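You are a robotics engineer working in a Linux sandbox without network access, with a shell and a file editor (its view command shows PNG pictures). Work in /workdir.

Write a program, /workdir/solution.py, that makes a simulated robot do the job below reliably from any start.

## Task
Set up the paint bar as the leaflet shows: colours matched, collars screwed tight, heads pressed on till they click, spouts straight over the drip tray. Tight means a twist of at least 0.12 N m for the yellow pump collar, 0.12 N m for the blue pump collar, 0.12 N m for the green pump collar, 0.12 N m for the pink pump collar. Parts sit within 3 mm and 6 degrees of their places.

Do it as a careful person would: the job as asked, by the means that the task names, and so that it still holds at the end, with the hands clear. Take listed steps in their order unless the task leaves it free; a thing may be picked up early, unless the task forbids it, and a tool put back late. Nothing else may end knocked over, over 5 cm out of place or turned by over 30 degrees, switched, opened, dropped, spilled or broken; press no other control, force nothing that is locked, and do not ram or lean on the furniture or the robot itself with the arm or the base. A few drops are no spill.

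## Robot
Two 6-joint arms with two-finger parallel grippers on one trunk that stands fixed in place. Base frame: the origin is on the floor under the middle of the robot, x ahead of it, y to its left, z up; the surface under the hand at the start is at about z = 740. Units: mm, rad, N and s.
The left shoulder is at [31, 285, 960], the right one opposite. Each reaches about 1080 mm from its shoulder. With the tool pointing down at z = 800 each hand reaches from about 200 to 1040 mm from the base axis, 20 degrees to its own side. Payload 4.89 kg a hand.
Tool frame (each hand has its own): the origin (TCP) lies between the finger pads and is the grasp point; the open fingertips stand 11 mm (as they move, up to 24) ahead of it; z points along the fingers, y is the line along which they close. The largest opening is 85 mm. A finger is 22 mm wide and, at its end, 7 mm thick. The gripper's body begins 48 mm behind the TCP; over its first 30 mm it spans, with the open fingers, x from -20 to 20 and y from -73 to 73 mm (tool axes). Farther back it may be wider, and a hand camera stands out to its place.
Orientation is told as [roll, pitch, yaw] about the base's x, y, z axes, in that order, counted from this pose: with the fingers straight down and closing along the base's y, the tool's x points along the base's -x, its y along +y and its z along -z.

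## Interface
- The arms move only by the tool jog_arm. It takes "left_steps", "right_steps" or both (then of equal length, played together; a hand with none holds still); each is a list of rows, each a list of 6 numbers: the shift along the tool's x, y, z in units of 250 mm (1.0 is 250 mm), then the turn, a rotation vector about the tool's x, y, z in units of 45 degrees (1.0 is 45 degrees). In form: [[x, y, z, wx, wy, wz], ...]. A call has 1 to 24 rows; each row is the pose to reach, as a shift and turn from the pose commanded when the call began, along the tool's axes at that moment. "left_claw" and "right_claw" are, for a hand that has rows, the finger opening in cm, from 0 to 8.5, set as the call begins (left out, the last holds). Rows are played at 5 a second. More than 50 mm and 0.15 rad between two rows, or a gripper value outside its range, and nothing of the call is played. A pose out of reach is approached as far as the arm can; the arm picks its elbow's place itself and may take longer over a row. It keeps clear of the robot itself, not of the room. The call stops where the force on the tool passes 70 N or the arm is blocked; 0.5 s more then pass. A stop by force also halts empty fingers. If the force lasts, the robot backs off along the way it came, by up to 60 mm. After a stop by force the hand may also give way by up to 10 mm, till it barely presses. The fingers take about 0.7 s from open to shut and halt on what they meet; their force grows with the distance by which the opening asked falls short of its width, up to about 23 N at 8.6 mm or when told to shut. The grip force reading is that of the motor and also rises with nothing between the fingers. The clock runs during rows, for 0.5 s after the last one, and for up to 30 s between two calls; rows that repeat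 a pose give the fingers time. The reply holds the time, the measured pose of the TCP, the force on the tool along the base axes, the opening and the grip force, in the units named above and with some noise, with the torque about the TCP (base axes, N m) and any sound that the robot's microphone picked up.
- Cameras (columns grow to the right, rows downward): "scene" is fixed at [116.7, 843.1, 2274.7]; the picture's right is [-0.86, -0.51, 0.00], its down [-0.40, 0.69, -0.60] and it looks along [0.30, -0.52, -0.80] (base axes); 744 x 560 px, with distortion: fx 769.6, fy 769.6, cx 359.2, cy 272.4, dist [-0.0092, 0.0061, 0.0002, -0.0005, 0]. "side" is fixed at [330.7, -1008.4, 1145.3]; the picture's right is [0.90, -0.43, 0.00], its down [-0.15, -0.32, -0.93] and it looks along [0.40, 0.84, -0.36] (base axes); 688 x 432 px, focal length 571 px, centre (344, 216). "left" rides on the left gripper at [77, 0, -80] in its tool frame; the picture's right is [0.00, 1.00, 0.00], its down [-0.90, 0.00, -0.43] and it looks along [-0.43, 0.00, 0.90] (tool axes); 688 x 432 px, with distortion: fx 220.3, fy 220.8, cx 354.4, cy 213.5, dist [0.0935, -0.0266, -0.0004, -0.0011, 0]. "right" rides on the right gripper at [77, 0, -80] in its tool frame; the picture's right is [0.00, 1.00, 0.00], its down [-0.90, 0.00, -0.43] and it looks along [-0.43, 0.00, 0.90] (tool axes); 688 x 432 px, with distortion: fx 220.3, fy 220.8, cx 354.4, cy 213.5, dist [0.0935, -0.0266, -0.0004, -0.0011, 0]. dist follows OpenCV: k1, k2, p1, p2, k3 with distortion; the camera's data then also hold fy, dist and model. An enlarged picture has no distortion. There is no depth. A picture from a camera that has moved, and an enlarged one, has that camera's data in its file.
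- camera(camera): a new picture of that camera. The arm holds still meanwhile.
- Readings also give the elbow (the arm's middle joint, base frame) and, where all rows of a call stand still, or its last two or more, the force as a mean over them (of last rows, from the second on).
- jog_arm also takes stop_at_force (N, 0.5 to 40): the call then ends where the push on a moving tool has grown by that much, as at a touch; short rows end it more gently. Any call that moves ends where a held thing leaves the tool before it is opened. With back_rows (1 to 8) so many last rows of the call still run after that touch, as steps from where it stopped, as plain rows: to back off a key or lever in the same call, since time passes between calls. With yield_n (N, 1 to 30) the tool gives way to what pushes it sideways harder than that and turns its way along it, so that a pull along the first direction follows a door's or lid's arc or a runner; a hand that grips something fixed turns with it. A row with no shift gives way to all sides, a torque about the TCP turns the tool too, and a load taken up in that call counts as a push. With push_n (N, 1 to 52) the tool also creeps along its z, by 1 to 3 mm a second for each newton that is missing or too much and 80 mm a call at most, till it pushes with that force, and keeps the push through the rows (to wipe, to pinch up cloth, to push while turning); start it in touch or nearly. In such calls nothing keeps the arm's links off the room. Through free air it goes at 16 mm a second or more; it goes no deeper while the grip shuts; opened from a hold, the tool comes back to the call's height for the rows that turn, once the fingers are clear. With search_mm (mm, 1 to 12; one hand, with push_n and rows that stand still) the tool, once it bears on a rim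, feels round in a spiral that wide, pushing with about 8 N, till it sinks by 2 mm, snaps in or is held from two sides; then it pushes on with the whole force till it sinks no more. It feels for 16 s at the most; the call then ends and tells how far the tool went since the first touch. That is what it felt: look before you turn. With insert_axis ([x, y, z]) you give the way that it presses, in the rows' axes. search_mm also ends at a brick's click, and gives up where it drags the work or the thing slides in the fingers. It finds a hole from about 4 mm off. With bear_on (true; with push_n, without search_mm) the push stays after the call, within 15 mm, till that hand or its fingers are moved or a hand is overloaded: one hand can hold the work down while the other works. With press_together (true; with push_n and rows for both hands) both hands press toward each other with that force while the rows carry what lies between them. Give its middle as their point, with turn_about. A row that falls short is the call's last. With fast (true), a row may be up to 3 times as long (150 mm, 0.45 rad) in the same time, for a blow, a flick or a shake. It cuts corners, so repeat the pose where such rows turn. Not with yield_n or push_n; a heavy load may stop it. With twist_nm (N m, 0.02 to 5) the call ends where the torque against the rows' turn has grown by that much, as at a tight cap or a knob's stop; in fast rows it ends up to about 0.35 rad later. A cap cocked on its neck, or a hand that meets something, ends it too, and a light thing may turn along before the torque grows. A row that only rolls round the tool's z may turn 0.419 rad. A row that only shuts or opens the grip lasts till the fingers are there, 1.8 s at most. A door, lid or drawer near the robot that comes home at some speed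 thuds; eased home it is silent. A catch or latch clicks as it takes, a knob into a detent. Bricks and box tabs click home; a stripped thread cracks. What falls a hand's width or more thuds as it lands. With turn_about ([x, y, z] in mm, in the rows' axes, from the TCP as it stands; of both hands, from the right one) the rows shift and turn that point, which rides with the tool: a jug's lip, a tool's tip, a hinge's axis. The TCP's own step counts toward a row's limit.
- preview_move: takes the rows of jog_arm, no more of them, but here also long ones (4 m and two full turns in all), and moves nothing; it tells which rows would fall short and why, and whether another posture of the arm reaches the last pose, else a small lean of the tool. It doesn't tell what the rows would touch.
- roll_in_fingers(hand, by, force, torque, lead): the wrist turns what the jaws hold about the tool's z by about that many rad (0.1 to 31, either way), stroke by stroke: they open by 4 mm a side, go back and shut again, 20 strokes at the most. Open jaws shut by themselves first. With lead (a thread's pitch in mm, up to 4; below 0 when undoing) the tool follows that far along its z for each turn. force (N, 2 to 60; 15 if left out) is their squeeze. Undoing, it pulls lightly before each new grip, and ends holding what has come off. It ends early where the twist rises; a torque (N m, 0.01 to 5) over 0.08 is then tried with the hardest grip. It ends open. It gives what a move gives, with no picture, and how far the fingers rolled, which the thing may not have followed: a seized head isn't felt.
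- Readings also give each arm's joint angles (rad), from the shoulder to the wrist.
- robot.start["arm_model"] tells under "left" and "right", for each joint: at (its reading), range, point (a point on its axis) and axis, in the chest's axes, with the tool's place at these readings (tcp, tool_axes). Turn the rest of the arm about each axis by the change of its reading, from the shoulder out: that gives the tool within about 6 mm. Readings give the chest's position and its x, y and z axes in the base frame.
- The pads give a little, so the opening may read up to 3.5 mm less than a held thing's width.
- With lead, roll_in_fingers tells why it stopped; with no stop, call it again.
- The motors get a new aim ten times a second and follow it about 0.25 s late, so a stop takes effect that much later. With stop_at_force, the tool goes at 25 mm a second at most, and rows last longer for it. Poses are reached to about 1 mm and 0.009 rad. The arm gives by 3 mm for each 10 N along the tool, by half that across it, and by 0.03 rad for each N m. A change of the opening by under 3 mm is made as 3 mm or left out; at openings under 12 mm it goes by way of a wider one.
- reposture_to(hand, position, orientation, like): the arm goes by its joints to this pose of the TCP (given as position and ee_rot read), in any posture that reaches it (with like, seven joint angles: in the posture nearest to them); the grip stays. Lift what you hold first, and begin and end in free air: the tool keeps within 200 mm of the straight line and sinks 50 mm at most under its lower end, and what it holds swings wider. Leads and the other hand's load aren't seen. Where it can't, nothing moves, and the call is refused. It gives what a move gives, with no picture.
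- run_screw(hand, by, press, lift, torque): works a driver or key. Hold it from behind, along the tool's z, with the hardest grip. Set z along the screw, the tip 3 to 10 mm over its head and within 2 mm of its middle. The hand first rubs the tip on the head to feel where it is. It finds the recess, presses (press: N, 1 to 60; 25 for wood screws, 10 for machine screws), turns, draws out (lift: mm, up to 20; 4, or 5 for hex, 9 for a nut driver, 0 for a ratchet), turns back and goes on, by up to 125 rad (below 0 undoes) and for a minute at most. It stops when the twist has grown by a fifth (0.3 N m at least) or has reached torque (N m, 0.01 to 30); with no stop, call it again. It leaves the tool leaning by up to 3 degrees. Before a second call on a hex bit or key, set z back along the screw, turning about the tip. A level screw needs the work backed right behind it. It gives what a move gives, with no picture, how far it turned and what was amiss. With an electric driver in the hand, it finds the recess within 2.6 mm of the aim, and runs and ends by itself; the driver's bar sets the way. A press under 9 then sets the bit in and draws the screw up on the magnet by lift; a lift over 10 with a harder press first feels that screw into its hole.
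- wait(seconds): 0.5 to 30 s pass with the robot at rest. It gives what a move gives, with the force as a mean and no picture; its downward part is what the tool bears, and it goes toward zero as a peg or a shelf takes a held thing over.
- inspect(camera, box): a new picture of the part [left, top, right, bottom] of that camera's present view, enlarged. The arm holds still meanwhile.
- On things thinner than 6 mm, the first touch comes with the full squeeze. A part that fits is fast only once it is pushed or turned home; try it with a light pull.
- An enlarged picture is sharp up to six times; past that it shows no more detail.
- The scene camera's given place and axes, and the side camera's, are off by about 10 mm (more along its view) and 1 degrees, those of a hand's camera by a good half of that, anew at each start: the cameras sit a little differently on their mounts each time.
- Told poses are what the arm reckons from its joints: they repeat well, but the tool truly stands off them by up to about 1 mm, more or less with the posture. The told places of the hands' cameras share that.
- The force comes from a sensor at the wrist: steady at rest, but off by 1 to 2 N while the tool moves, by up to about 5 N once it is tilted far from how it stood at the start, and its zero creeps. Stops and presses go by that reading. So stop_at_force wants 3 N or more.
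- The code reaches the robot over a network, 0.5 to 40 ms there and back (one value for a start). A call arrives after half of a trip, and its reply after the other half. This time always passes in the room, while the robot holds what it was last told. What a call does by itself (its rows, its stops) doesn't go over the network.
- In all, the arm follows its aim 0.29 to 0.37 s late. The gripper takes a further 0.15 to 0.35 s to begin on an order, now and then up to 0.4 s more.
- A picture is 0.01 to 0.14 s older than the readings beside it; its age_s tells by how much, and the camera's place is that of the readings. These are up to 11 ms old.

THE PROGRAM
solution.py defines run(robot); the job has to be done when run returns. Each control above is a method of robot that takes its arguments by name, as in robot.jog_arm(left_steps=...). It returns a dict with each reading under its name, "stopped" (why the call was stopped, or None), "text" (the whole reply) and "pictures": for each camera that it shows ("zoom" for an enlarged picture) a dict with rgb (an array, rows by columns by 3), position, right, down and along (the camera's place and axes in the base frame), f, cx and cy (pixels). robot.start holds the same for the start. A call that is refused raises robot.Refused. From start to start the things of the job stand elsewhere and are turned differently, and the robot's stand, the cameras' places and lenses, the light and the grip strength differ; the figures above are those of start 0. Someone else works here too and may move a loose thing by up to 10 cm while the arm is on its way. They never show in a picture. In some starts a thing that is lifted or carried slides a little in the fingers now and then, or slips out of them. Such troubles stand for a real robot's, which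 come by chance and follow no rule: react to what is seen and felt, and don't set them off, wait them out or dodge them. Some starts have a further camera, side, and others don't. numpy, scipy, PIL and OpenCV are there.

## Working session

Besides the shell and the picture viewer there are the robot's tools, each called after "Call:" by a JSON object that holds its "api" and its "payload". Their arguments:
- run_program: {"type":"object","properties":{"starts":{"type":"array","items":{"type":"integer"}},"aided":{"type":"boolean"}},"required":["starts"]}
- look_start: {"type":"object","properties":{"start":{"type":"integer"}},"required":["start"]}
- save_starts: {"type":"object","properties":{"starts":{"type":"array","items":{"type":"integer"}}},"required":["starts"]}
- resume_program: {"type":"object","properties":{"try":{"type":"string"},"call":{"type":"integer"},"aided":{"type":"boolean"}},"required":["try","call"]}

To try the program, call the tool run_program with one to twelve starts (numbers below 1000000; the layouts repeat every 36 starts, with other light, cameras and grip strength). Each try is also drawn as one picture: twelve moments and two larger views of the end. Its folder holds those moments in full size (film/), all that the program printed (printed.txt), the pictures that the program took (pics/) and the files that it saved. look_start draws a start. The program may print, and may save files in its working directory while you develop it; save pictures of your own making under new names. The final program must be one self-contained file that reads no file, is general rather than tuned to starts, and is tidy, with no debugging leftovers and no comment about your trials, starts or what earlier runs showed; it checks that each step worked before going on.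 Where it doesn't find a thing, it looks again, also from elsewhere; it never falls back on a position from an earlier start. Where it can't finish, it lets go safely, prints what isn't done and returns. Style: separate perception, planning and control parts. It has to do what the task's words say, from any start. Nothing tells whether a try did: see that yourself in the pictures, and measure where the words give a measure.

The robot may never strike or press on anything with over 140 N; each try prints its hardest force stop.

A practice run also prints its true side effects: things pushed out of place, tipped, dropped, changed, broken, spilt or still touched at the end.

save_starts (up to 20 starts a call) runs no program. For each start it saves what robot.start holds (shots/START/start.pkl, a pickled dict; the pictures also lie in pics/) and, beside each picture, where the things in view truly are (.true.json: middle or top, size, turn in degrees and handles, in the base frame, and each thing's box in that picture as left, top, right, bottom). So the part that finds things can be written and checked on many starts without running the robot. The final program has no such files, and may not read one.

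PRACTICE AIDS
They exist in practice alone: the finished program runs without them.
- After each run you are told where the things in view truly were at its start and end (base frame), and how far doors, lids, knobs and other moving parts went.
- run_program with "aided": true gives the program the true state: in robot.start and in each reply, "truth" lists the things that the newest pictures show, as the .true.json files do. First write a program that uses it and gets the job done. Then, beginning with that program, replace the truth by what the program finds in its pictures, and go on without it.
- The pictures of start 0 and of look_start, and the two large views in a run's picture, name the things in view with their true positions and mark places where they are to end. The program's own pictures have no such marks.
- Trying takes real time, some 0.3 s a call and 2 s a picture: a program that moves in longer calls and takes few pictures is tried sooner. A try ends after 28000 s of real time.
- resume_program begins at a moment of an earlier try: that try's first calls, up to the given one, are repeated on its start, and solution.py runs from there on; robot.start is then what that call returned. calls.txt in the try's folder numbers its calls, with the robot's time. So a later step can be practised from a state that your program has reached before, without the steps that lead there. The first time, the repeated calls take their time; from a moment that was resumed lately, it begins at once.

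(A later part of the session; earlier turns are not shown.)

```bash
cd /workdir && ls && wc -l src/* && cat dev/build.sh && cat src/10_models.py
```

```text
dev
pics
runs
shots
solution.py
src
start0
view
   259 src/10_models.py
   637 src/20_perception.py
   523 src/30_planning.py
   115 src/40_control.py
   612 src/50_job.py
  2146 total
#!/bin/bash
cd /workdir; cat src/[0-9]*.py > /tmp/sol.py
for x in "$@"; do cat dev/$x.py >> /tmp/sol.py; done
python -m py_compile /tmp/sol.py && cp /tmp/sol.py solution.py && wc -l solution.py; python -m pyflakes /tmp/sol.py 2>/dev/null
exit 0
"""Sets up the paint bar: bottles, pump collars, drip tray and pump heads, in the leaflet's order.

Parts of this file: shapes, perception, planning, control, and the job that uses them.
Lengths are in mm. A pose is a 4 x 4 matrix, in the base frame unless something else is said.
"""
from collections import namedtuple
from functools import lru_cache, partial
from itertools import product

import cv2
import numpy as np
from numpy.linalg import inv, norm
from scipy.ndimage import gaussian_filter1d
from scipy.optimize import linear_sum_assignment
from scipy.spatial.transform import Rotation

TABLE = 740.0
COLOURS = ("yellow", "blue", "green", "pink")


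class Trouble(Exception):
    """A step did not go as it should."""


# ======================================================================================
# Shapes: poses, convex pieces, and the things and the gripper built from them
# ======================================================================================

EYE = np.eye(4)
UP = np.array([0.0, 0.0, 1.0])
DOWNWARD = np.diag([-1.0, 1.0, -1.0, 1.0])


def frame(position=(0, 0, 0), rotvec=(0, 0, 0)):
    """Pose, or stack of poses, from position and rotation vector."""
    position, rotvec = np.broadcast_arrays(np.asarray(position, float), np.asarray(rotvec, float))
    pose = np.tile(EYE, position.shape[:-1] + (1, 1))
    turned = Rotation.from_rotvec(rotvec.reshape(-1, 3).copy()).as_matrix()
    pose[..., :3, :3] = turned.reshape(position.shape + (3,))
    pose[..., :3, 3] = position
    return pose


def shift(x=0.0, y=0.0, z=0.0):
    return frame(np.stack(np.broadcast_arrays(x, y, z), -1))


def turn(axis, degrees):
    return frame(rotvec=np.radians(degrees)[..., None] * np.eye(3)["xyz".index(axis)])


def twist_of(pose):
    """Position and rotation vector of a pose, as six numbers."""
    return np.r_[pose[:3, 3], Rotation.from_matrix(pose[:3, :3]).as_rotvec()]


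def carry(pose, points):
    return points @ pose[..., :3, :3].swapaxes(-1, -2) + pose[..., None, :3, 3]


def unit(vectors):
    return vectors / np.maximum(norm(vectors, axis=-1, keepdims=True), 1e-9)


def angle_between(first, second):
    return np.degrees(np.arccos(np.clip((unit(first) * unit(second)).sum(-1), -1, 1)))


def along(start, end):
    """Pose at start whose z axis points at end and whose x axis stays nearest to x."""
    direction = unit(np.subtract(end, start, dtype=float))
    axis = np.cross(UP, direction) if abs(direction[2]) < 0.9999 else np.array([1.0, 0, 0])
    return frame(start, unit(axis) * np.radians(angle_between(UP, direction)))


def outline(half_x, half_y, radius, z, x=0.0, y=0.0):
    """Points round a level rectangle with rounded corners."""
    arc = np.linspace(0, np.pi / 2, 13 if radius else 1)
    quarters = [np.c_[x + sx * (half_x - radius) + radius * np.cos(arc + k * np.pi / 2),
                      y + sy * (half_y - radius) + radius * np.sin(arc + k * np.pi / 2),
                      np.full(len(arc), z)]
                for k, (sx, sy) in enumerate(((1, 1), (-1, 1), (-1, -1), (1, -1)))]
    return np.concatenate(quarters)


def lathe(*profile):
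    return np.concatenate([outline(radius, radius, radius, z) for radius, z in profile])


def block(xs, ys, zs):
    return np.array(list(product(xs, ys, zs)), float)


FACETS = np.array([(np.cos(a), np.sin(a), 0) for a in np.arange(16) * np.pi / 8]
                  + [(0, 0, 1), (0, 0, -1)])


class Piece:
    """Convex solid: its corners, the planes that bound it and points spread over its skin."""

    def __init__(self, corners, look=None, place=EYE, spacing=5.0):
        reach = (corners @ FACETS.T).max(0)
        normals = FACETS @ place[:3, :3].T
        self.look = look
        self.corners = carry(place, corners)
        self.planes = np.c_[normals, -reach - normals @ place[:3, 3]]
        low, high = corners.min(0), corners.max(0)
        grid = block(*[np.linspace(a, b, int(np.ceil((b - a) / spacing)) + 1)
                       for a, b in zip(low, high)])
        grid = grid[((grid == low) | (grid == high)).any(1)]
        axis = np.c_[np.tile((low + high)[:2] / 2, (len(grid), 1)), grid[:, 2]]
        excess = ((grid - axis) @ FACETS[:16].T / (reach[:16] - axis @ FACETS[:16].T)).max(1)
        self.skin = carry(place, axis + (grid - axis) / np.maximum(excess, 1)[:, None])


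def bar(start, end, half_x, half_y, radius=0.0, look=None, spacing=5.0):
    length = norm(np.subtract(end, start))
    corners = np.r_[outline(half_x, half_y, radius, 0), outline(half_x, half_y, radius, length)]
    return Piece(corners, look, along(start, end), spacing)


class Shape:
    """Solid pieces, with the outlines and level rims that show in a picture; rims at z = 0 face down."""

    def __init__(self, solids, outlines=None, rims=()):
        self.solids = solids
        self.outlines = solids if outlines is None else outlines
        self.rims = rims
        self.planes = np.array([piece.planes for piece in solids])
        self.skin = np.concatenate([piece.skin for piece in solids])
        self.low, self.high = self.skin.min(0), self.skin.max(0)
        self.box = block(*zip(self.low, self.high))


POCKET_X, POCKET_YS, POCKET_FLOOR = 32.0, (-117.0, -39.0, 39.0, 117.0), 8.0
RECESS_X, RECESS_FLOOR = -36.1, 8.7
COLLAR_SEAT, THREAD_START, THREAD_LEAD = 95.0, 102.0, 3.0
HEAD_SEAT, HEAD_HEIGHT, STEM_TOP = 18.5, 20.5, 30.0

STAND = Shape(
    [Piece(block(xs, ys, zs), spacing=20) for xs, ys, zs in (
        ((-70, 70), (-165, 165), (0, POCKET_FLOOR)),
        ((-70, -60.2), (-165, 165), (0, 16)), ((-12, -2), (-165, 165), (0, 16)),
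        ((-70, -2), (-165, -143.3), (0, 16)), ((-70, -2), (143.3, 165), (0, 16)),
        ((-2, 8.4), (-165, 165), (0, 36)), ((55.6, 70), (-165, 165), (0, 36)),
        *(((-2, 70), (max(y - 15.4, -165), min(y + 15.4, 165)), (0, 36)) for y in range(-156, 157, 78)))],
    outlines=[Piece(block((-2, 70), (-165, 165), (0, 36)), "wood"),
              Piece(block((-70, -2), (-165, 165), (0, 16)), "wood")],
    rims=[outline(23.6, 23.6, 0, 36, POCKET_X, y) for y in POCKET_YS]
    + [outline(24.1, 143.3, 0, 16, RECESS_X)])
LABELS = [[block((59, 70), (y - 18, y + 18), (36,)), block((-2,), (y - 18, y + 18), (18, 34)),
           block((-70,), (y - 18, y + 18), (1, 15))] for y in POCKET_YS]
HOLDER = Shape(
    [Piece(block((-36, 36), (-125, 125), (0, 8)), "dark", spacing=12),
     Piece(block((-24, 24), (-125, 125), (72, 80)), "dark", spacing=12),
     Piece(block((-24, 24), (-122, -113.5), (8, 72)), "dark", spacing=12),
     Piece(block((-24, 24), (113.5, 122), (8, 72)), "dark", spacing=12)])
LEAFLET_FACE = bar((-95, 0, 1), (29, 0, 264), 2, 210, look="white", spacing=30)
LEAFLET = Shape([LEAFLET_FACE, Piece(block((-20, 97), (-190, 190), (0, 150)), spacing=60)],
                [LEAFLET_FACE])
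BOTTLE = Shape(
    [Piece(np.concatenate([outline(19 + 4 * np.cos(a), 19 + 4 * np.cos(a), 4 * np.cos(a), z)
                           for a in (0, 0.5, 1.0, 1.5)
                           for z in (4 - 4 * np.sin(a), 80 + 4 * np.sin(a))]), "paint", spacing=8),
     Piece(lathe((12, 84), (12, 97.5), (10.9, 99)))],
    rims=[lathe((7.8, 99))])
PUMP = Shape(
    [Piece(lathe((16.5, -10), (16.5, 8.8), (15.3, 10)), "paint"),
     Piece(lathe((2, -80), (2.8, -79.2), (2.8, -18)), spacing=4),
     Piece(lathe((4.5, 10), (4.5, 29), (3.5, STEM_TOP))),
     Piece(lathe((3.3, -18), (6.5, -15), (6.5, -10)))],
    rims=[lathe((15.8, 10)), lathe((4.5, 10))])
HEAD = Shape(
    [Piece(lathe((12, 0), (12.7, 16), (12.7, 18), (11.5, HEAD_HEIGHT)), "paint"),
     bar((11, 0, 15), (56, 0, 14), 3.4, 3.4, 3.4, "paint"),
     bar((56, 0, 4.6), (54, 0, 15), 3.1, 3.1, 3.1, "paint")],
    rims=[lathe((11.5, HEAD_HEIGHT)), lathe((12, 0)), lathe((4.7, 0))])
TRAY = Shape(
    [Piece(block(xs, ys, zs), spacing=10) for xs, ys, zs in (
        ((-23, -21), (-140, 140), (0, 20)), ((21, 23), (-140, 140), (0, 20)),
        ((-21, 21), (-142, -140), (0, 20)), ((-21, 21), (140, 142), (0, 20)),
        ((-21, 21), (-140, 140), (0, 2)))],
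    outlines=[], rims=[outline(22, 141.4, 4, 20)])
# The wall behind the leaflet and what stands on the neighbouring tables, seen from the stand.
ROOM = Shape([Piece(block(xs, ys, (0, top)), spacing=2000) for xs, ys, top in (
    ((420, 600), (-900, 900), 1500), ((-200, 420), (740, 900), 280), ((-200, 420), (-900, -760), 280))], [])
SHAPES = {"stand": STAND, "holder": HOLDER, "leaflet": LEAFLET, "bottle": BOTTLE,
          "pump": PUMP, "head": HEAD, "tray": TRAY, "room": ROOM}


def tip_ahead(gap):
    """How far the fingertips stand ahead of the TCP at this opening."""
    return np.sqrt(57.15 ** 2 - (gap / 2 - 5) ** 2) - 32.5


@lru_cache(maxsize=None)
def gripper(gap):
    """The gripper in its tool frame; its outlines are the pieces that its own camera sees."""
    half, tip, seen = gap / 2, tip_ahead(gap), []
    for s in (1, -1):
        knuckle = (0, s * (54 + gap * 0.11), -80 - gap * 0.1)
        seen += [Piece(block((-11, 11), (s * half, s * (half + 7)), (tip - 37.5, tip))),
                 Piece(block((-9, 9), (s * (half + 7), s * (half + 14)), (tip - 44, tip - 6)), spacing=7),
                 bar((0, s * (half + 4), tip - 47), (0, s * (half + 31), tip - 50), 13.5, 8, spacing=10),
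                 bar((0, s * (half + 24), tip - 48), knuckle, 13.5, 8, spacing=12),
                 bar((0, s * (half + 7), tip - 42), (0, s * 13, -75), 19.5, 6, spacing=13)]
    seen.append(Piece(block((-18, 18), (-30, 30), (-85, -60)), spacing=30))
    unseen = [Piece(block((-20, 20), (-24, 24), (-80, -48)), spacing=14),
              Piece(lathe((39, -80), (39, -150)), spacing=16),
              Piece(block((60, 100), (-16, 16), (-112, -72)), spacing=11),
              Piece(block((38, 60), (-8, 8), (-122, -95)), spacing=16),
              Piece(block((-52, -28), (-16, 16), (-118, -80)), spacing=13)]
    return Shape(seen + unseen, seen)


class Body:
    """A thing of the room, with the pose at which it was last seen or put."""

    def __init__(self, kind, colour=None, pose=None):
        self.kind, self.colour, self.shape = kind, colour, SHAPES[kind]
        self.name = f"{colour} {kind}" if colour else kind
        self.pose = pose
        self.tried_grasps = []

    @property
    def pose(self):
        return self._pose

    @pose.setter
    def pose(self, pose):
        self._pose = pose
        if pose is not None:
            box = carry(pose, self.shape.box).astype(np.float32)
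            self.low, self.high = box.min(0), box.max(0)
            self.planes = (self.shape.planes @ inv(pose)).astype(np.float32)

    def look_of(self, piece):
        """The look of one of its pieces, or of its rims if none is given."""
        if piece is None:
            return "shiny" if self.kind == "tray" else None
        return self.colour if piece.look == "paint" else piece.look

    def at(self, pose):
        return Body(self.kind, self.colour, pose)


def distances(points, bodies, cap):
    """For each set in a stack of point sets, the least distance to the bodies, up to cap."""
    flat = np.ascontiguousarray(points.reshape(-1, 3).T, np.float32)
    least = np.full(flat.shape[1], cap, np.float32)
    low, high = flat.min(1) - cap, flat.max(1) + cap
    for body in bodies:
        if (body.low > high).any() or (body.high < low).any():
            continue
        near = np.flatnonzero(((flat > body.low[:, None] - cap) & (flat < body.high[:, None] + cap)).all(0))
        if len(near):
            gaps = body.planes[..., :3] @ flat[:, near] + body.planes[..., 3:]
            least[near] = np.minimum(least[near], gaps.max(1).min(0))
    return least.reshape(len(points), -1).min(1)
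```

```bash
cd /workdir && cat src/20_perception.py
```

```text
# ======================================================================================
# Perception: pictures, a coarse search by colour, and a fine fit of outlines to edges
# ======================================================================================

LOOKS = (None, "shiny", "table", "white", "wood", "dark") + COLOURS
HUES = {"yellow": (39, 64, 0.56), "blue": (200, 245, 0.33), "green": (80, 160, 0.27),
        "pink": (-45, 11, 0.2), "wood": (20, 48, 0.24)}
TOLD_MOUNT = frame((77, 0, -80)) @ turn("y", -25.49) @ turn("z", 90)


class Camera:
    """What has been learnt about one hand's camera: its colour cast and its true mounting."""

    def __init__(self, picture):
        self.lens = {key: picture.get(key) for key in ("f", "fy", "cx", "cy", "dist")}
        self.size = picture["rgb"].shape[1::-1]
        self.correction = EYE
        pixels = picture["rgb"].reshape(-1, 3)[::7].astype(float)
        top = pixels.max(1)
        grey = np.median(pixels[(np.ptp(pixels, axis=1) < 0.3 * top) & (top > 60) & (top < 200)], 0)
        self.gains = (grey.mean() / grey).astype(np.float32)

    def box_round(self, tool, points):
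        """The part of the picture, in its proportions, in which these points show."""
        local = carry(inv(tool @ TOLD_MOUNT @ self.correction), points)
        flat = np.clip(local[:, :2] / np.maximum(local[:, 2:], 20), -1.6, 1.6)
        k1, k2 = (0, 0) if self.lens["dist"] is None else self.lens["dist"][:2]
        square = np.minimum((flat ** 2).sum(1, keepdims=True), 2.5)
        pixels = flat * (1 + k1 * square + k2 * square ** 2) * self.lens["f"]
        pixels = np.clip(pixels + (self.lens["cx"], self.lens["cy"]), 0, self.size)
        size = np.array(self.size) * np.clip((np.ptp(pixels, axis=0) / self.size).max(), 0.2, 1)
        corner = np.clip((pixels.min(0) + pixels.max(0) - size) / 2, 0, self.size - size)
        return [int(v) for v in np.r_[corner, corner + size]]


class View:
    """One picture of a hand's camera, without distortion, with its pixels sorted by look."""

    def __init__(self, camera, picture, tool, gap):
        self.camera, self.tool, self.fingers = camera, tool, gripper(round(gap))
        self.f = picture["f"]
        self.matrix = np.array([[self.f, 0, picture["cx"]], [0, self.f, picture["cy"]], [0, 0, 1]])
        rgb = picture["rgb"]
        if picture.get("dist") is not None:
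            lens = self.matrix.copy()
            lens[1, 1] = picture["fy"]
            rgb = cv2.undistort(rgb, lens, np.array(picture["dist"]), None, self.matrix)
        left, _, right = np.linalg.svd(np.c_[picture["right"], picture["down"], picture["along"]])
        self.told = frame(picture["position"])
        self.told[:3, :3] = left @ right
        self.rgb = rgb
        self.zoom = self.f / camera.lens["f"]
        self.open = (cv2.erode(rgb.max(2), np.ones((5, 5))) > 0) & ~self.covered(
            [carry(tool, piece.corners) for piece in self.fingers.outlines], 2)
        self.looks = self.sort_pixels()

    @property
    def pose(self):
        return self.told @ self.camera.correction

    def project(self, points):
        """Pixels and depths of points."""
        local = carry(inv(self.pose), points)
        return local @ self.matrix[:2].T / np.maximum(local[..., 2:], 1), local[..., 2]

    def covered(self, clouds, margin):
        """Mask of the pixels within margin of the outlines of these convex point sets."""
        mask = np.zeros(self.rgb.shape[:2], np.uint8)
        for cloud in clouds:
            pixels, depths = self.project(cloud)
            if depths.max() > 10:
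                hull = cv2.convexHull(np.clip(pixels, -20000, 20000).round().astype(np.int32))
                cv2.fillConvexPoly(mask, hull, 1)
        return cv2.dilate(mask, np.ones((2 * int(margin) + 1,) * 2, np.uint8)) > 0

    def sort_pixels(self):
        balanced = cv2.GaussianBlur(self.rgb.astype(np.float32), (0, 0), 0.6) * self.camera.gains / 255
        hue, saturation, value = cv2.split(cv2.cvtColor(balanced, cv2.COLOR_RGB2HSV))
        hue = np.where(hue > 290, hue - 360, hue)
        grey = (saturation < 0.2) & (value > 0.17)
        level = np.median(value[grey & self.open]) if (grey & self.open).mean() > 0.05 else 0.5
        width = 2 * int(7 * self.zoom) + 1
        ground = cv2.morphologyEx(value, cv2.MORPH_OPEN, np.ones((width, width), np.uint8))
        brown = (hue > 5) & (hue < 38) & (saturation > 0.22) & (value > 0.07)
        masks = {"table": grey & self.open,
                 "white": self.open & (saturation < 0.22) & (value > 0.4) & (value > 0.8 * level)
                 & ((value > 1.3 * ground) | (value > min(1.45 * level, 0.8)))}
        for look in ("wood",) + COLOURS:
            low, high, least = HUES[look]
            masks[look] = (hue > low) & (hue < high) & (saturation > least) & (value > 0.12)
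        masks["pink"] &= value > 0.62 * level
        masks["dark"] = brown & (value < 0.9 * level) & (hue < 29) & ~masks["pink"]
        looks = np.zeros(value.shape, np.uint8)
        for look, mask in masks.items():
            looks[mask] = LOOKS.index(look)
        return looks

    def evidence(self, look, known):
        """Per pixel: +1 where this look shows and no known thing explains it, less on bare table."""
        clouds = []
        for body in known:
            if body.kind == "stand" and look in COLOURS:
                clouds += [carry(body.pose, patch) for patches in LABELS for patch in patches]
            elif (look == body.colour or body.kind == "leaflet" or look == "shiny" and body.kind != "stand"
                  or look == "white" and body.kind in ("bottle", "pump")
                  or look == "dark" and body.kind == "stand"):
                clouds += [carry(body.pose, piece.corners) for piece in body.shape.outlines]
        free = ~self.covered(clouds, 2 * self.zoom)
        bare = self.looks == LOOKS.index("table")
        if look == "shiny":
            shade = np.log(cv2.GaussianBlur(self.rgb.min(2).astype(np.float32), (0, 0), 0.7 * self.zoom) + 20)
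            kernel = np.ones((2 * int(2.5 * self.zoom) + 1,) * 2, np.uint8)
            ridge = cv2.morphologyEx(shade, cv2.MORPH_TOPHAT, kernel) * (self.looks <= LOOKS.index("white"))
            ridge = cv2.dilate(ridge * self.open, np.ones((2 * int(self.zoom) + 1,) * 2, np.uint8))
            return ((np.clip(ridge / 0.12, 0, 1.3) - 0.3) * (free & self.open)).astype(np.float32)
        shows = (self.looks == LOOKS.index(look)) & free
        return shows - np.float32(0.5 if look == "white" else 1.5) * bare

    def warp(self, image, origin, step, counts, height):
        """The image as it falls on a grid in the level plane of origin at this height."""
        local = inv(self.pose) @ origin
        mapping = self.matrix @ np.c_[local[:3, :2] * step, local[:3, 3] + local[:3, 2] * height]
        flat = cv2.warpPerspective(image, mapping, counts, flags=cv2.INTER_LINEAR | cv2.WARP_INVERSE_MAP)
        depth = mapping[2, 0] * np.arange(counts[0]) + mapping[2, 1] * np.arange(counts[1])[:, None]
        return flat * (depth > 20 - mapping[2, 2])


def ring(radius, z, count=8):
    angles = np.arange(count) * 2 * np.pi / count
    return np.c_[radius * np.cos(angles), radius * np.sin(angles), np.full(count, z)]


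def fence(half_x, half_y, z, count):
    ys, xs = np.linspace(-half_y, half_y, count), np.linspace(-half_x, half_x, 5)[1:-1]
    return np.r_[block((half_x, -half_x), ys, (z,)), block(xs, (half_y, -half_y), (z,))]


# Points of each thing, in groups of (look, weight, points). The very first point is its anchor;
# a group of negative weight lies just outside the thing.
MARKS = {
    "stand": [("wood", 1, np.r_[[(-6, 0, 12)], fence(66, 161, 4, 7), block((2, 66), (-161, 0, 161), (32,))]),
              ("wood", -0.4, fence(86, 181, 4, 7))],
    "holder": [("dark", 1, np.r_[[(0, 0, 76)], fence(20, 121, 76, 7), fence(32, 121, 4, 7)]),
               ("dark", -0.4, fence(44, 141, 76, 7))],
    "leaflet": [("white", 1, np.r_[[(-88, 0, 16)], block((-88,), np.linspace(-202, 202, 12), (16,)),
                                   block((-59,), (-202, 202), (80,)), block((-29,), (-202, 202), (144,))]),
                ("white", -0.4, np.r_[block((-112,), np.linspace(-200, 200, 7), (0,)),
                                      block((-88,), (-226, 226), (16,)), block((-59,), (-226, 226), (80,))])],
    "bottle": [("paint", 1, np.r_[[(0, 0, 12)], block((-20, 20), (-20, 20), (4, 28, 56, 80)), ring(20, 4, 4)]),
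               ("white", 0.15, ring(9, 96, 4))],
    "pump": [("paint", 1, np.r_[[(0, 0, 0)], ring(14, -7), ring(14, 7)]),
             ("white", 0.8, block((0,), (0,), (-76, -68, -60, -52, -44, -36, -28, 22, 27)))],
    "head": [("paint", 1, np.r_[[(0, 0, 12)], ring(9.5, 4, 6), ring(9.5, 16, 6),
                                block(np.linspace(20, 54, 7), (0,), (14,))])],
    "tray": [("shiny", 1, np.r_[[(22, 0, 20)], fence(22, 141, 20, 12)]), ("shiny", -0.3, fence(36, 154, 0, 12))],
}


def search(body, views, known, origin, half_size, stances, step=4.0, keep=3):
    """The best few poses of body among the stances, slid about in the level plane of origin."""
    looks = [body.colour if look == "paint" else look for look, _, _ in MARKS[body.kind]]
    cells = [np.round(carry(stances, points) / step).astype(int) for _, _, points in MARKS[body.kind]]
    anchors, every = cells[0][:, 0], np.concatenate(cells, 1)
    pad = np.abs(every - anchors[:, None])[..., :2].max() + 1
    counts = tuple(int(v) for v in 2 * np.array(half_size) // step + 2 * pad)
    corner = origin @ shift(*(-step * (np.array(counts) // 2)))
    levels = np.unique(every[..., 2])
    volumes = {}
    for look in set(looks):
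        images = [view.evidence(look, known) for view in views]
        volumes[look] = np.array([sum(view.warp(image, corner, step, counts, level * step)
                                      for view, image in zip(views, images)) for level in levels])
    offsets = [(np.searchsorted(levels, group[..., 2]) * counts[1] + group[..., 1] - anchors[:, 1:2])
               * counts[0] + group[..., 0] - anchors[:, :1] for group in cells]
    found = []
    for level in np.unique(anchors[:, 2]):
        inner = volumes[looks[0]][np.searchsorted(levels, level), pad:-pad, pad:-pad]
        best = np.argsort(-inner, axis=None)[:4000]
        rows, columns = np.array(np.unravel_index(best[inner.flat[best] > 0.3], inner.shape)) + pad
        seeds, chosen = rows * counts[0] + columns, np.flatnonzero(anchors[:, 2] == level)
        for batch in np.array_split(chosen, 1 + len(chosen) * len(seeds) // 20000) if len(seeds) else ():
            scores = sum(weight * volumes[look].ravel()[seeds[:, None] + offset[batch, None]].mean(-1)
                         for look, (_, weight, _), offset in zip(looks, MARKS[body.kind], offsets))
            for k, score, i in zip(batch, scores.max(1), scores.argmax(1)):
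                found.append((score, (np.array([columns[i], rows[i]]) - anchors[k, :2]) * step, k))
    poses = []
    for score, slide, k in sorted(found, key=lambda entry: -entry[0])[:400]:
        pose = corner @ shift(*slide) @ stances[k]
        if score > 0 and all(mismatch(body, pose, other) > 25 for other in poses):
            poses.append(pose)
            if len(poses) == keep:
                break
    return poses


SYMMETRIES = {"bottle": turn("z", np.arange(0, 360, 90)), "pump": turn("z", np.arange(0, 360, 15)),
              "tray": turn("z", [0, 180]), "holder": turn("z", [0, 180])}


def mismatch(body, first, second):
    """The largest distance between the same corners of body at two poses."""
    twins = carry(second @ SYMMETRIES.get(body.kind, EYE[None]), body.shape.box)
    return norm(twins - carry(first, body.shape.box), axis=-1).max(-1).min()


def most_alike(poses, pose):
    """The one of these poses that is turned least from pose."""
    return poses[np.argmax((poses[:, :3, :3] * pose[:3, :3]).sum((1, 2)))]


def hidden(eye, points, planes, margin):
    """Which points have one of these convex solids, grown by margin, between them and the eye."""
    near = planes[..., :3] @ eye + planes[..., 3] - margin
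    far = np.tensordot(points, planes[..., :3], (1, 2)) + planes[..., 3] - margin
    crossing = near / np.where(near == far, 1e-9, near - far)
    enter = np.where(far <= near, crossing, 0).max(-1)
    leave = np.where(far > near, crossing, 1).min(-1)
    return (np.maximum(enter, 0) < np.minimum(leave, 1)).any(-1)


Trace = namedtuple("Trace", "points pixels normals depths looks")


def trace(view, body, others, with_rims):
    """Points of the body's outline that this view should show, with their outward normals."""
    shape, eye = body.shape, carry(inv(body.pose), view.pose[:3, 3])[0]
    parts = [(piece.corners, piece) for piece in shape.outlines]
    parts += [(rim, None) for rim in shape.rims
              if not parts or with_rims and (eye[2] > rim[0, 2] + 20 if rim[0, 2] else eye[2] < -20)]
    points, tangents, looks = [], [], []
    for corners, piece in parts:
        local = carry(inv(along(eye, corners.mean(0))), corners)
        flat = (local[:, :2] / np.maximum(local[:, 2:], 5)).astype(np.float32)
        loop = corners[cv2.convexHull(flat, returnPoints=False)[:, 0]]
        sides = np.roll(loop, -1, 0) - loop
        ends = np.cumsum(norm(sides, axis=1))
        pitch = max(3 * norm(corners.mean(0) - eye) / view.f, ends[-1] / 160)
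        stations = np.arange(pitch / 2, ends[-1], pitch)
        k = np.searchsorted(ends, stations)
        spots = loop[k] + sides[k] - unit(sides[k]) * (ends[k] - stations)[:, None]
        own = [other.planes for other in shape.outlines if other is not piece]
        seen = ~hidden(eye, spots, np.array(own), -0.3 if piece is None else 0.3) if own else k >= 0
        points.append(spots[seen])
        tangents.append(unit(sides[k])[seen])
        looks += [LOOKS.index(body.look_of(piece))] * seen.sum()
    points, tangents, looks = np.concatenate(points), np.concatenate(tangents), np.array(looks, int)
    world = carry(body.pose, points)
    pixels, depths = view.project(world)
    ahead = unit(view.project(carry(body.pose, points + 0.1 * tangents))[0] - pixels)
    seen = (depths > 20) & ((pixels > 5) & (pixels < np.array(view.rgb.shape[1::-1]) - 6)).all(1)
    shades = [(view.tool, view.fingers.planes[:len(view.fingers.outlines)], view.fingers)]
    for pose, planes, solid in shades + [(other.pose, other.shape.planes, other.shape) for other in others]:
        local, source = carry(inv(pose), world[seen]), carry(inv(pose), view.pose[:3, 3])[0]
        near = ~((np.maximum(local, source) < solid.low - 2) | (np.minimum(local, source) > solid.high + 2)).any(1)
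        if near.any():
            seen[np.flatnonzero(seen)[near]] = ~hidden(source, local[near], planes, 1.0)
    normals = np.c_[ahead[:, 1], -ahead[:, 0]]
    return Trace(points[seen], pixels[seen], normals[seen], depths[seen], looks[seen])


def find_edges(view, line, radius):
< truncated lines 264-345 >
....3 * radius * view.f / depths, 0.5))
                rows.append(np.c_[pull, np.cross(world - centre, pull), mounting] * weight[:, None])
                errors.append(error * weight)
            rows, errors = np.concatenate(rows), np.concatenate(errors)
            move, rotvec, *remount = -np.linalg.solve(rows.T @ rows, rows.T @ errors).reshape(4, 3)
            for body in bodies:
                body.pose = frame(centre + move, rotvec) @ frame(-centre) @ body.pose
            if camera:
                camera.correction = camera.correction @ frame(*remount)


def agreement(bodies, views, scenery):
    """The share of the bodies' outlines, as far as they should show, that lies on edges."""
    hits, length = 0.0, 0.0
    for view, _, line in traces(bodies, views, scenery, True):
        offsets, worth = find_edges(view, line, 2.5)
        hits += worth[np.abs(offsets) < np.maximum(0.9 * view.f / line.depths, 1.0)].sum()
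        length += len(offsets)
    return hits / (length + 10)


def refine(bodies, start, spread, views, scenery, radii, axes=EYE):
    """Fits copies of the bodies, beginning with the first at start; gives the agreement and its pose."""
    trial = [body.at(start @ inv(bodies[0].pose) @ body.pose) for body in bodies]
    fit(trial, spread, views, scenery, radii, axes)
    return agreement(trial, views, scenery), trial[0].pose


def best_of(entries):
    """The entry with the highest first item."""
    return max(entries, key=lambda entry: entry[0])


def spun(poses, start, stop, step):
    """Each of these poses at a range of turns about the vertical."""
    return (turn("z", np.arange(start, stop, step))[:, None] @ np.array(poses)).reshape(-1, 4, 4)


def resting(up, height):
    """The pose in which this direction of a thing points up and its origin is this high."""
    return shift(z=height) @ inv(along((0, 0, 0), up))


FALLEN = {"head": [resting((-0.157, side, -0.05), 12.3) for side in (0.985, -0.985)]
          + [resting(-UP, HEAD_HEIGHT)],
          "bottle": list(resting((1, 0, 0), 23) @ SYMMETRIES["bottle"])}
# How each thing may lie on the table: first the usual ways, then those after a fall.
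STANCES = {
    "stand": [spun([EYE], -80, 80, 3)],
    "holder": [spun([EYE], 0, 180, 3)],
    "leaflet": [spun([EYE], -45, 45, 3)],
    "tray": [spun([EYE], 0, 360, 1.5), spun([shift(z=z) for z in (8, 16)], 0, 360, 1.5)],
    "bottle": [spun([EYE], 0, 90, 6),
               np.r_[spun([shift(z=z) for z in (8, 16, 36)], 0, 90, 6),
                     spun([shift(z=z) @ turn("y", lean) for z in (23, 35, 47, 59)
                           for lean in (60, 75, 90, 105)], 0, 360, 8)]],
    "pump": [spun([shift(z=z) @ turn("y", 88) for z in (16.5, 24.5)], 0, 360, 4),
             spun([shift(z=z) @ turn("y", lean) for z in range(16, 112, 4) for lean in range(0, 150, 8)
                   if -30 * np.cos(np.radians(lean)) < z > 80 * np.cos(np.radians(lean))], 0, 360, 8)],
    "head": [spun([EYE], 0, 360, 6),
             spun([shift(z=z) @ stance for z in (0, 8, 16, 36) for stance in [EYE] + FALLEN["head"]], 0, 360, 8)],
}
WORK_AREA = (shift(780, 0, TABLE), (440, 700))
SURE = {"stand": 0.45, "holder": 0.4, "leaflet": 0.3, "tray": 0.55, "bottle": 0.5, "pump": 0.45, "head": 0.5}


def misfit(body, others):
    """How far body hangs in the air, or how deep it lies in the table or in another thing."""
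    skin = carry(body.pose, body.shape.skin)
    solid = [other for other in others if other.colour is None or other.colour != body.colour]
    touching = min(distances(skin[None], others, 20)[0], skin[:, 2].min() - TABLE)
    return max(touching, -distances(skin[None], solid, 20)[0], TABLE - skin[:, 2].min())


def propped(body, pose, degrees):
    """This pose of a head or a pump, with its thin end raised."""
    hinge = unit(np.cross(pose[:3, :3] @ body.shape.box.mean(0), UP))
    return frame(pose[:3, 3], hinge * np.radians(degrees)) @ frame(-pose[:3, 3]) @ pose


def spread_of(body):
    """How freely a body at its present pose may have shifted and turned."""
    if body.kind == "pump":
        return LYING if body.pose[2, 3] < TABLE + 19 else UNSETTLED
    return RESTING if body.pose[2, 3] < TABLE + 3 and body.pose[2, 2] > 0.998 else UNSETTLED


def find(body, views, known, hints, origin, half_size):
    """Looks for body at the hinted poses and round origin; gives the best score and pose."""
    known = [other for other in known if other.name != body.name]
    radii = (14, 8, 5, 3) if body.kind == "leaflet" else COARSE

    def rated(start, handicap):
        trial = body.at(start)
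        score, trial.pose = refine([trial], start, spread_of(trial), views, known, radii)
        return score - handicap - 0.03 * max(misfit(trial, known) - 2, 0), trial.pose

    tries = [(0.0, None)] + [rated(hint, 0) for hint in hints]
    for unusual, stances in enumerate(STANCES[body.kind]):
        if not unusual or best_of(tries)[0] < (0.82 if hints else SURE[body.kind] + 0.2):
            tries += [rated(pose, 0.05 * unusual) for pose in search(body, views, known, origin, half_size, stances)]
    pose = best_of(tries)[1]
    if pose is not None and body.kind in ("head", "pump") and misfit(body.at(pose), known) > 2:
        tries += [rated(propped(body, pose, degrees), 0.05) for degrees in (12, 24, 36)]
    return best_of(tries)


def calibrate(camera, stand, views):
    """Learns the camera's mounting from its views of the stand."""
    own = [view for view in views if view.camera is camera]
    fit([stand], RESTING, own, [], (16, 12, 9, 6, 4, 3, 2, 1.5, 1.2), camera=camera)
    return agreement([stand], own, [])


def settled(body, pose):
    """The pose in which a fallen body rests on the table, if there is one near this pose."""
    for stance in FALLEN.get(body.kind, ()):
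        spin = pose[:2, :3] @ stance[:2, :3].T
        rest = frame(rotvec=UP * np.arctan2(spin[1, 0] - spin[0, 1], spin.trace())) @ stance
        rest = shift(*carry(pose - rest, body.shape.box).mean(0)[:2], TABLE) @ rest
        if mismatch(body, pose, rest) < 5.5:
            return rest
    return pose


def levelled(pose):
    """The same pose of a round thing, rolled about its axis till its y axis is level."""
    axis = pose[:3, 2]
    if abs(axis[2]) > 0.99:
        return pose
    across, level = unit(np.cross(UP, axis)), pose.copy()
    level[:3, :3] = np.c_[np.cross(across, axis), across, axis]
    return level


class Scene:
    """Everything that is known about the things on the table."""

    def __init__(self):
        self.stand, self.tray, self.room = Body("stand"), Body("tray"), Body("room")
        self.leaflet, self.holder = Body("leaflet"), Body("holder")
        self.bottles, self.pumps, self.heads = (
            {colour: Body(kind, colour) for colour in COLOURS} for kind in ("bottle", "pump", "head"))
        self.parts = [*self.bottles.values(), *self.pumps.values(), *self.heads.values(), self.tray]
        self.pockets = {}
        self.seated = []

    @property
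    def known(self):
        bodies = [self.stand, self.room, self.leaflet, self.holder] + self.parts
        return [body for body in bodies if body.pose is not None]

    def others(self, body):
        return [other for other in self.known if other is not body]

    def put(self, body, pose):
        """Notes a new pose; what is seated in the stand goes with it."""
        if body is self.stand and body.pose is not None:
            for part in self.seated:
                part.pose = pose @ inv(body.pose) @ part.pose
        if body.kind in SYMMETRIES and body.pose is not None:
            pose = most_alike(pose @ SYMMETRIES[body.kind], body.pose)
        body.pose = levelled(pose) if body.kind == "pump" else settled(body, pose)

    def read_labels(self, views):
        """Gives each colour the pocket whose label shows it."""
        votes = np.zeros((len(LABELS), len(COLOURS)))
        for view, (k, patches) in product(views, enumerate(LABELS)):
            shown = view.looks[view.covered([carry(self.stand.pose, patches[0])], 0)]
            votes[k] += [(shown == LOOKS.index(colour)).sum() / (len(shown) + 10) for colour in COLOURS]
        self.pockets = {COLOURS[c]: k for k, c in zip(*linear_sum_assignment(-votes))}

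    def group(self, body):
        """A body, with what moves when it does."""
        return [body] + (self.seated if body is self.stand else [])

    def locate(self, body, views, within=None, least=0.0):
        """Searches for body, everywhere or within a distance of where it was; tells if it is found."""
        area = (shift(*body.pose[:2, 3], TABLE), (within, within)) if within else WORK_AREA
        hints = [] if body.pose is None else [body.pose]
        if hints and body in self.parts and self.base_of(body) in [self.stand] + self.seated:
            heights = {"pump": (0, 7, 13), "head": (0, 7.5), "tray": (0, 4)}.get(body.kind, (0,))
            turns = range(0, 360, 30) if body.kind == "head" else (0,)
            hints += [self.nearest_place(body) @ shift(z=height) @ turn("z", angle)
                      for height, angle in product(heights, turns)]
        if hints and body is self.tray:
            hints += list(body.pose @ shift(y=np.array([-16, -8, 8, 16])))
        scenery = [other for other in self.known if other not in self.group(body)[1:]]
        score, pose = find(body, views, scenery, hints, *area)
        if score < max(SURE[body.kind], least):
            return False
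        self.put(body, pose)
        return True

    def confirm(self, body, view, spread=None):
        """Refines the pose of body from one view; gives the agreement, or 0 if it is not about there."""
        group, on_stem = self.group(body), body.kind == "head" and spread is not None
        if body is self.stand or spread is UNMOVED:
            score, pose = refine(group, body.pose, UNMOVED, [view], self.known, NEAR)
            if score < 0.7 and body is self.stand:
                moved, shifted = refine(group, body.pose, RESTING, [view], self.known, FINE)
                score, pose = (moved, shifted) if moved > max(score + 0.15, 0.55) else (score, pose)
        else:
            starts = body.pose @ SWIVELS if on_stem else [body.pose]
            score, pose = best_of(refine(group, start, spread or spread_of(body), [view], self.known, FINE)
                                  for start in starts)
        if score < SURE[body.kind] + (0.03 if on_stem else -0.05):
            return 0.0
        self.put(body, pose)
        return score

    def follow(self, body, view):
        """Checks in one view whether body has stayed or been moved nearby; tells if it is seen."""
        score = self.confirm(body, view)
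        if body is self.tray:
            return self.locate(body, [view], 140, score + 0.04) or score > 0
        return score > 0.7 or self.locate(body, [view], 140, score + 0.1) or score > 0

    def follow_moves(self, view, besides):
        """Finds other loose things again that this view should show and does not; tells if any has moved."""
        moved = False
        for body in [self.stand, self.holder] + self.parts:
            if body.pose is None or body in self.seated or body is besides:
                continue
            group, before = self.group(body), body.pose
            shown = sum((line.depths < 400).sum() for _, _, line in traces(group, [view], self.known, False))
            if shown > 40 and agreement(group, [view], self.known) < 0.3 and not self.confirm(body, view):
                self.locate(body, [view], 140, SURE[body.kind] + 0.15)
            moved |= mismatch(body, before, body.pose) > 6
        return moved

    def in_hand(self, body, view, held):
        """The pose of a held body in the tool frame, given the one that it had."""
        def refined(slip, spread, radii):
            return refine([body], view.tool @ slip @ held, spread, [view], self.known, radii, view.tool)

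        score, pose = refined(EYE, GRIPPED, FINE[1:])
        if score < 0.8:
            pads = held[:3, 3] * (1, 0, 1) if body.kind in ("pump", "head") else UP * 12
            slips = [frame(pads + (x, 0, z)) @ turn("y", angle) @ frame(-pads) for x, z, angle in
                     product((0, -10, 10), range(0, 41 if body.kind == "bottle" else 11, 10), (0, -20, 20))]
            spread = SLIPPED
            if body.kind == "head":
                slips, spread = [slip @ held @ swivel @ inv(held) for slip in slips for swivel in SWIVELS[:5]], ROLLED
            better, slipped = best_of(refined(slip, spread, (8,) + FINE) for slip in slips)
            if better > max(score + 0.1, 0.55):
                score, pose = better, slipped
        return inv(view.tool) @ pose if score > 0.45 else held

    def base_of(self, part):
        """The body that this part is fitted to."""
        return {"pump": self.bottles, "head": self.pumps}.get(part.kind, {}).get(part.colour, self.stand)

    def places(self, part):
        """The poses, all alike, at which a part belongs."""
        base = self.base_of(part).pose
        if part.kind == "bottle":
            seat = base @ shift(POCKET_X, POCKET_YS[self.pockets[part.colour]], POCKET_FLOOR)
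        elif part.kind == "tray":
            seat = base @ shift(RECESS_X, 0, RECESS_FLOOR)
        else:
            seat = frame(carry(base, UP * (COLLAR_SEAT if part.kind == "pump" else HEAD_SEAT))[0])
            seat[:3, :3] = (self.stand.pose @ turn("z", 180))[:3, :3]
        return seat @ SYMMETRIES.get(part.kind, EYE[None])

    def nearest_place(self, part):
        return most_alike(self.places(part), part.pose)

    def misplacement(self, part):
        """How far a part is beside its place and above it, in mm, and how it leans and is turned, in degrees."""
        error = twist_of(inv(self.nearest_place(part)) @ part.pose)
        lean = angle_between(part.pose[:3, 2], UP)
        return norm(error[:2]), error[2], lean, 0.0 if part.kind == "pump" else np.degrees(abs(error[5]))

    def note_seating(self, part):
        """Notes and tells whether a part stands at its place, so that it need not be carried again."""
        base = self.base_of(part)
        limits = {"pump": (6, 17, 25, 180), "head": (4, 10.5, 15, 180)}.get(part.kind, (2.4, 2.6, 4, 4))
        seated = (base is self.stand or base in self.seated) and (np.abs(self.misplacement(part)) <= limits).all()
        self.seated = [other for other in self.seated if other is not part] + [part] * bool(seated)
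        if seated and part.kind in ("bottle", "tray"):
            part.pose = self.nearest_place(part)
        return seated

    def when_finished(self):
        """The bodies as they will stand once the job is done."""
        future = Scene()
        future.pockets = self.pockets
        for name in ("stand", "room", "leaflet", "holder"):
            getattr(future, name).pose = getattr(self, name).pose
        for part in future.parts:
            part.pose = future.places(part)[0]
        return future.known
```

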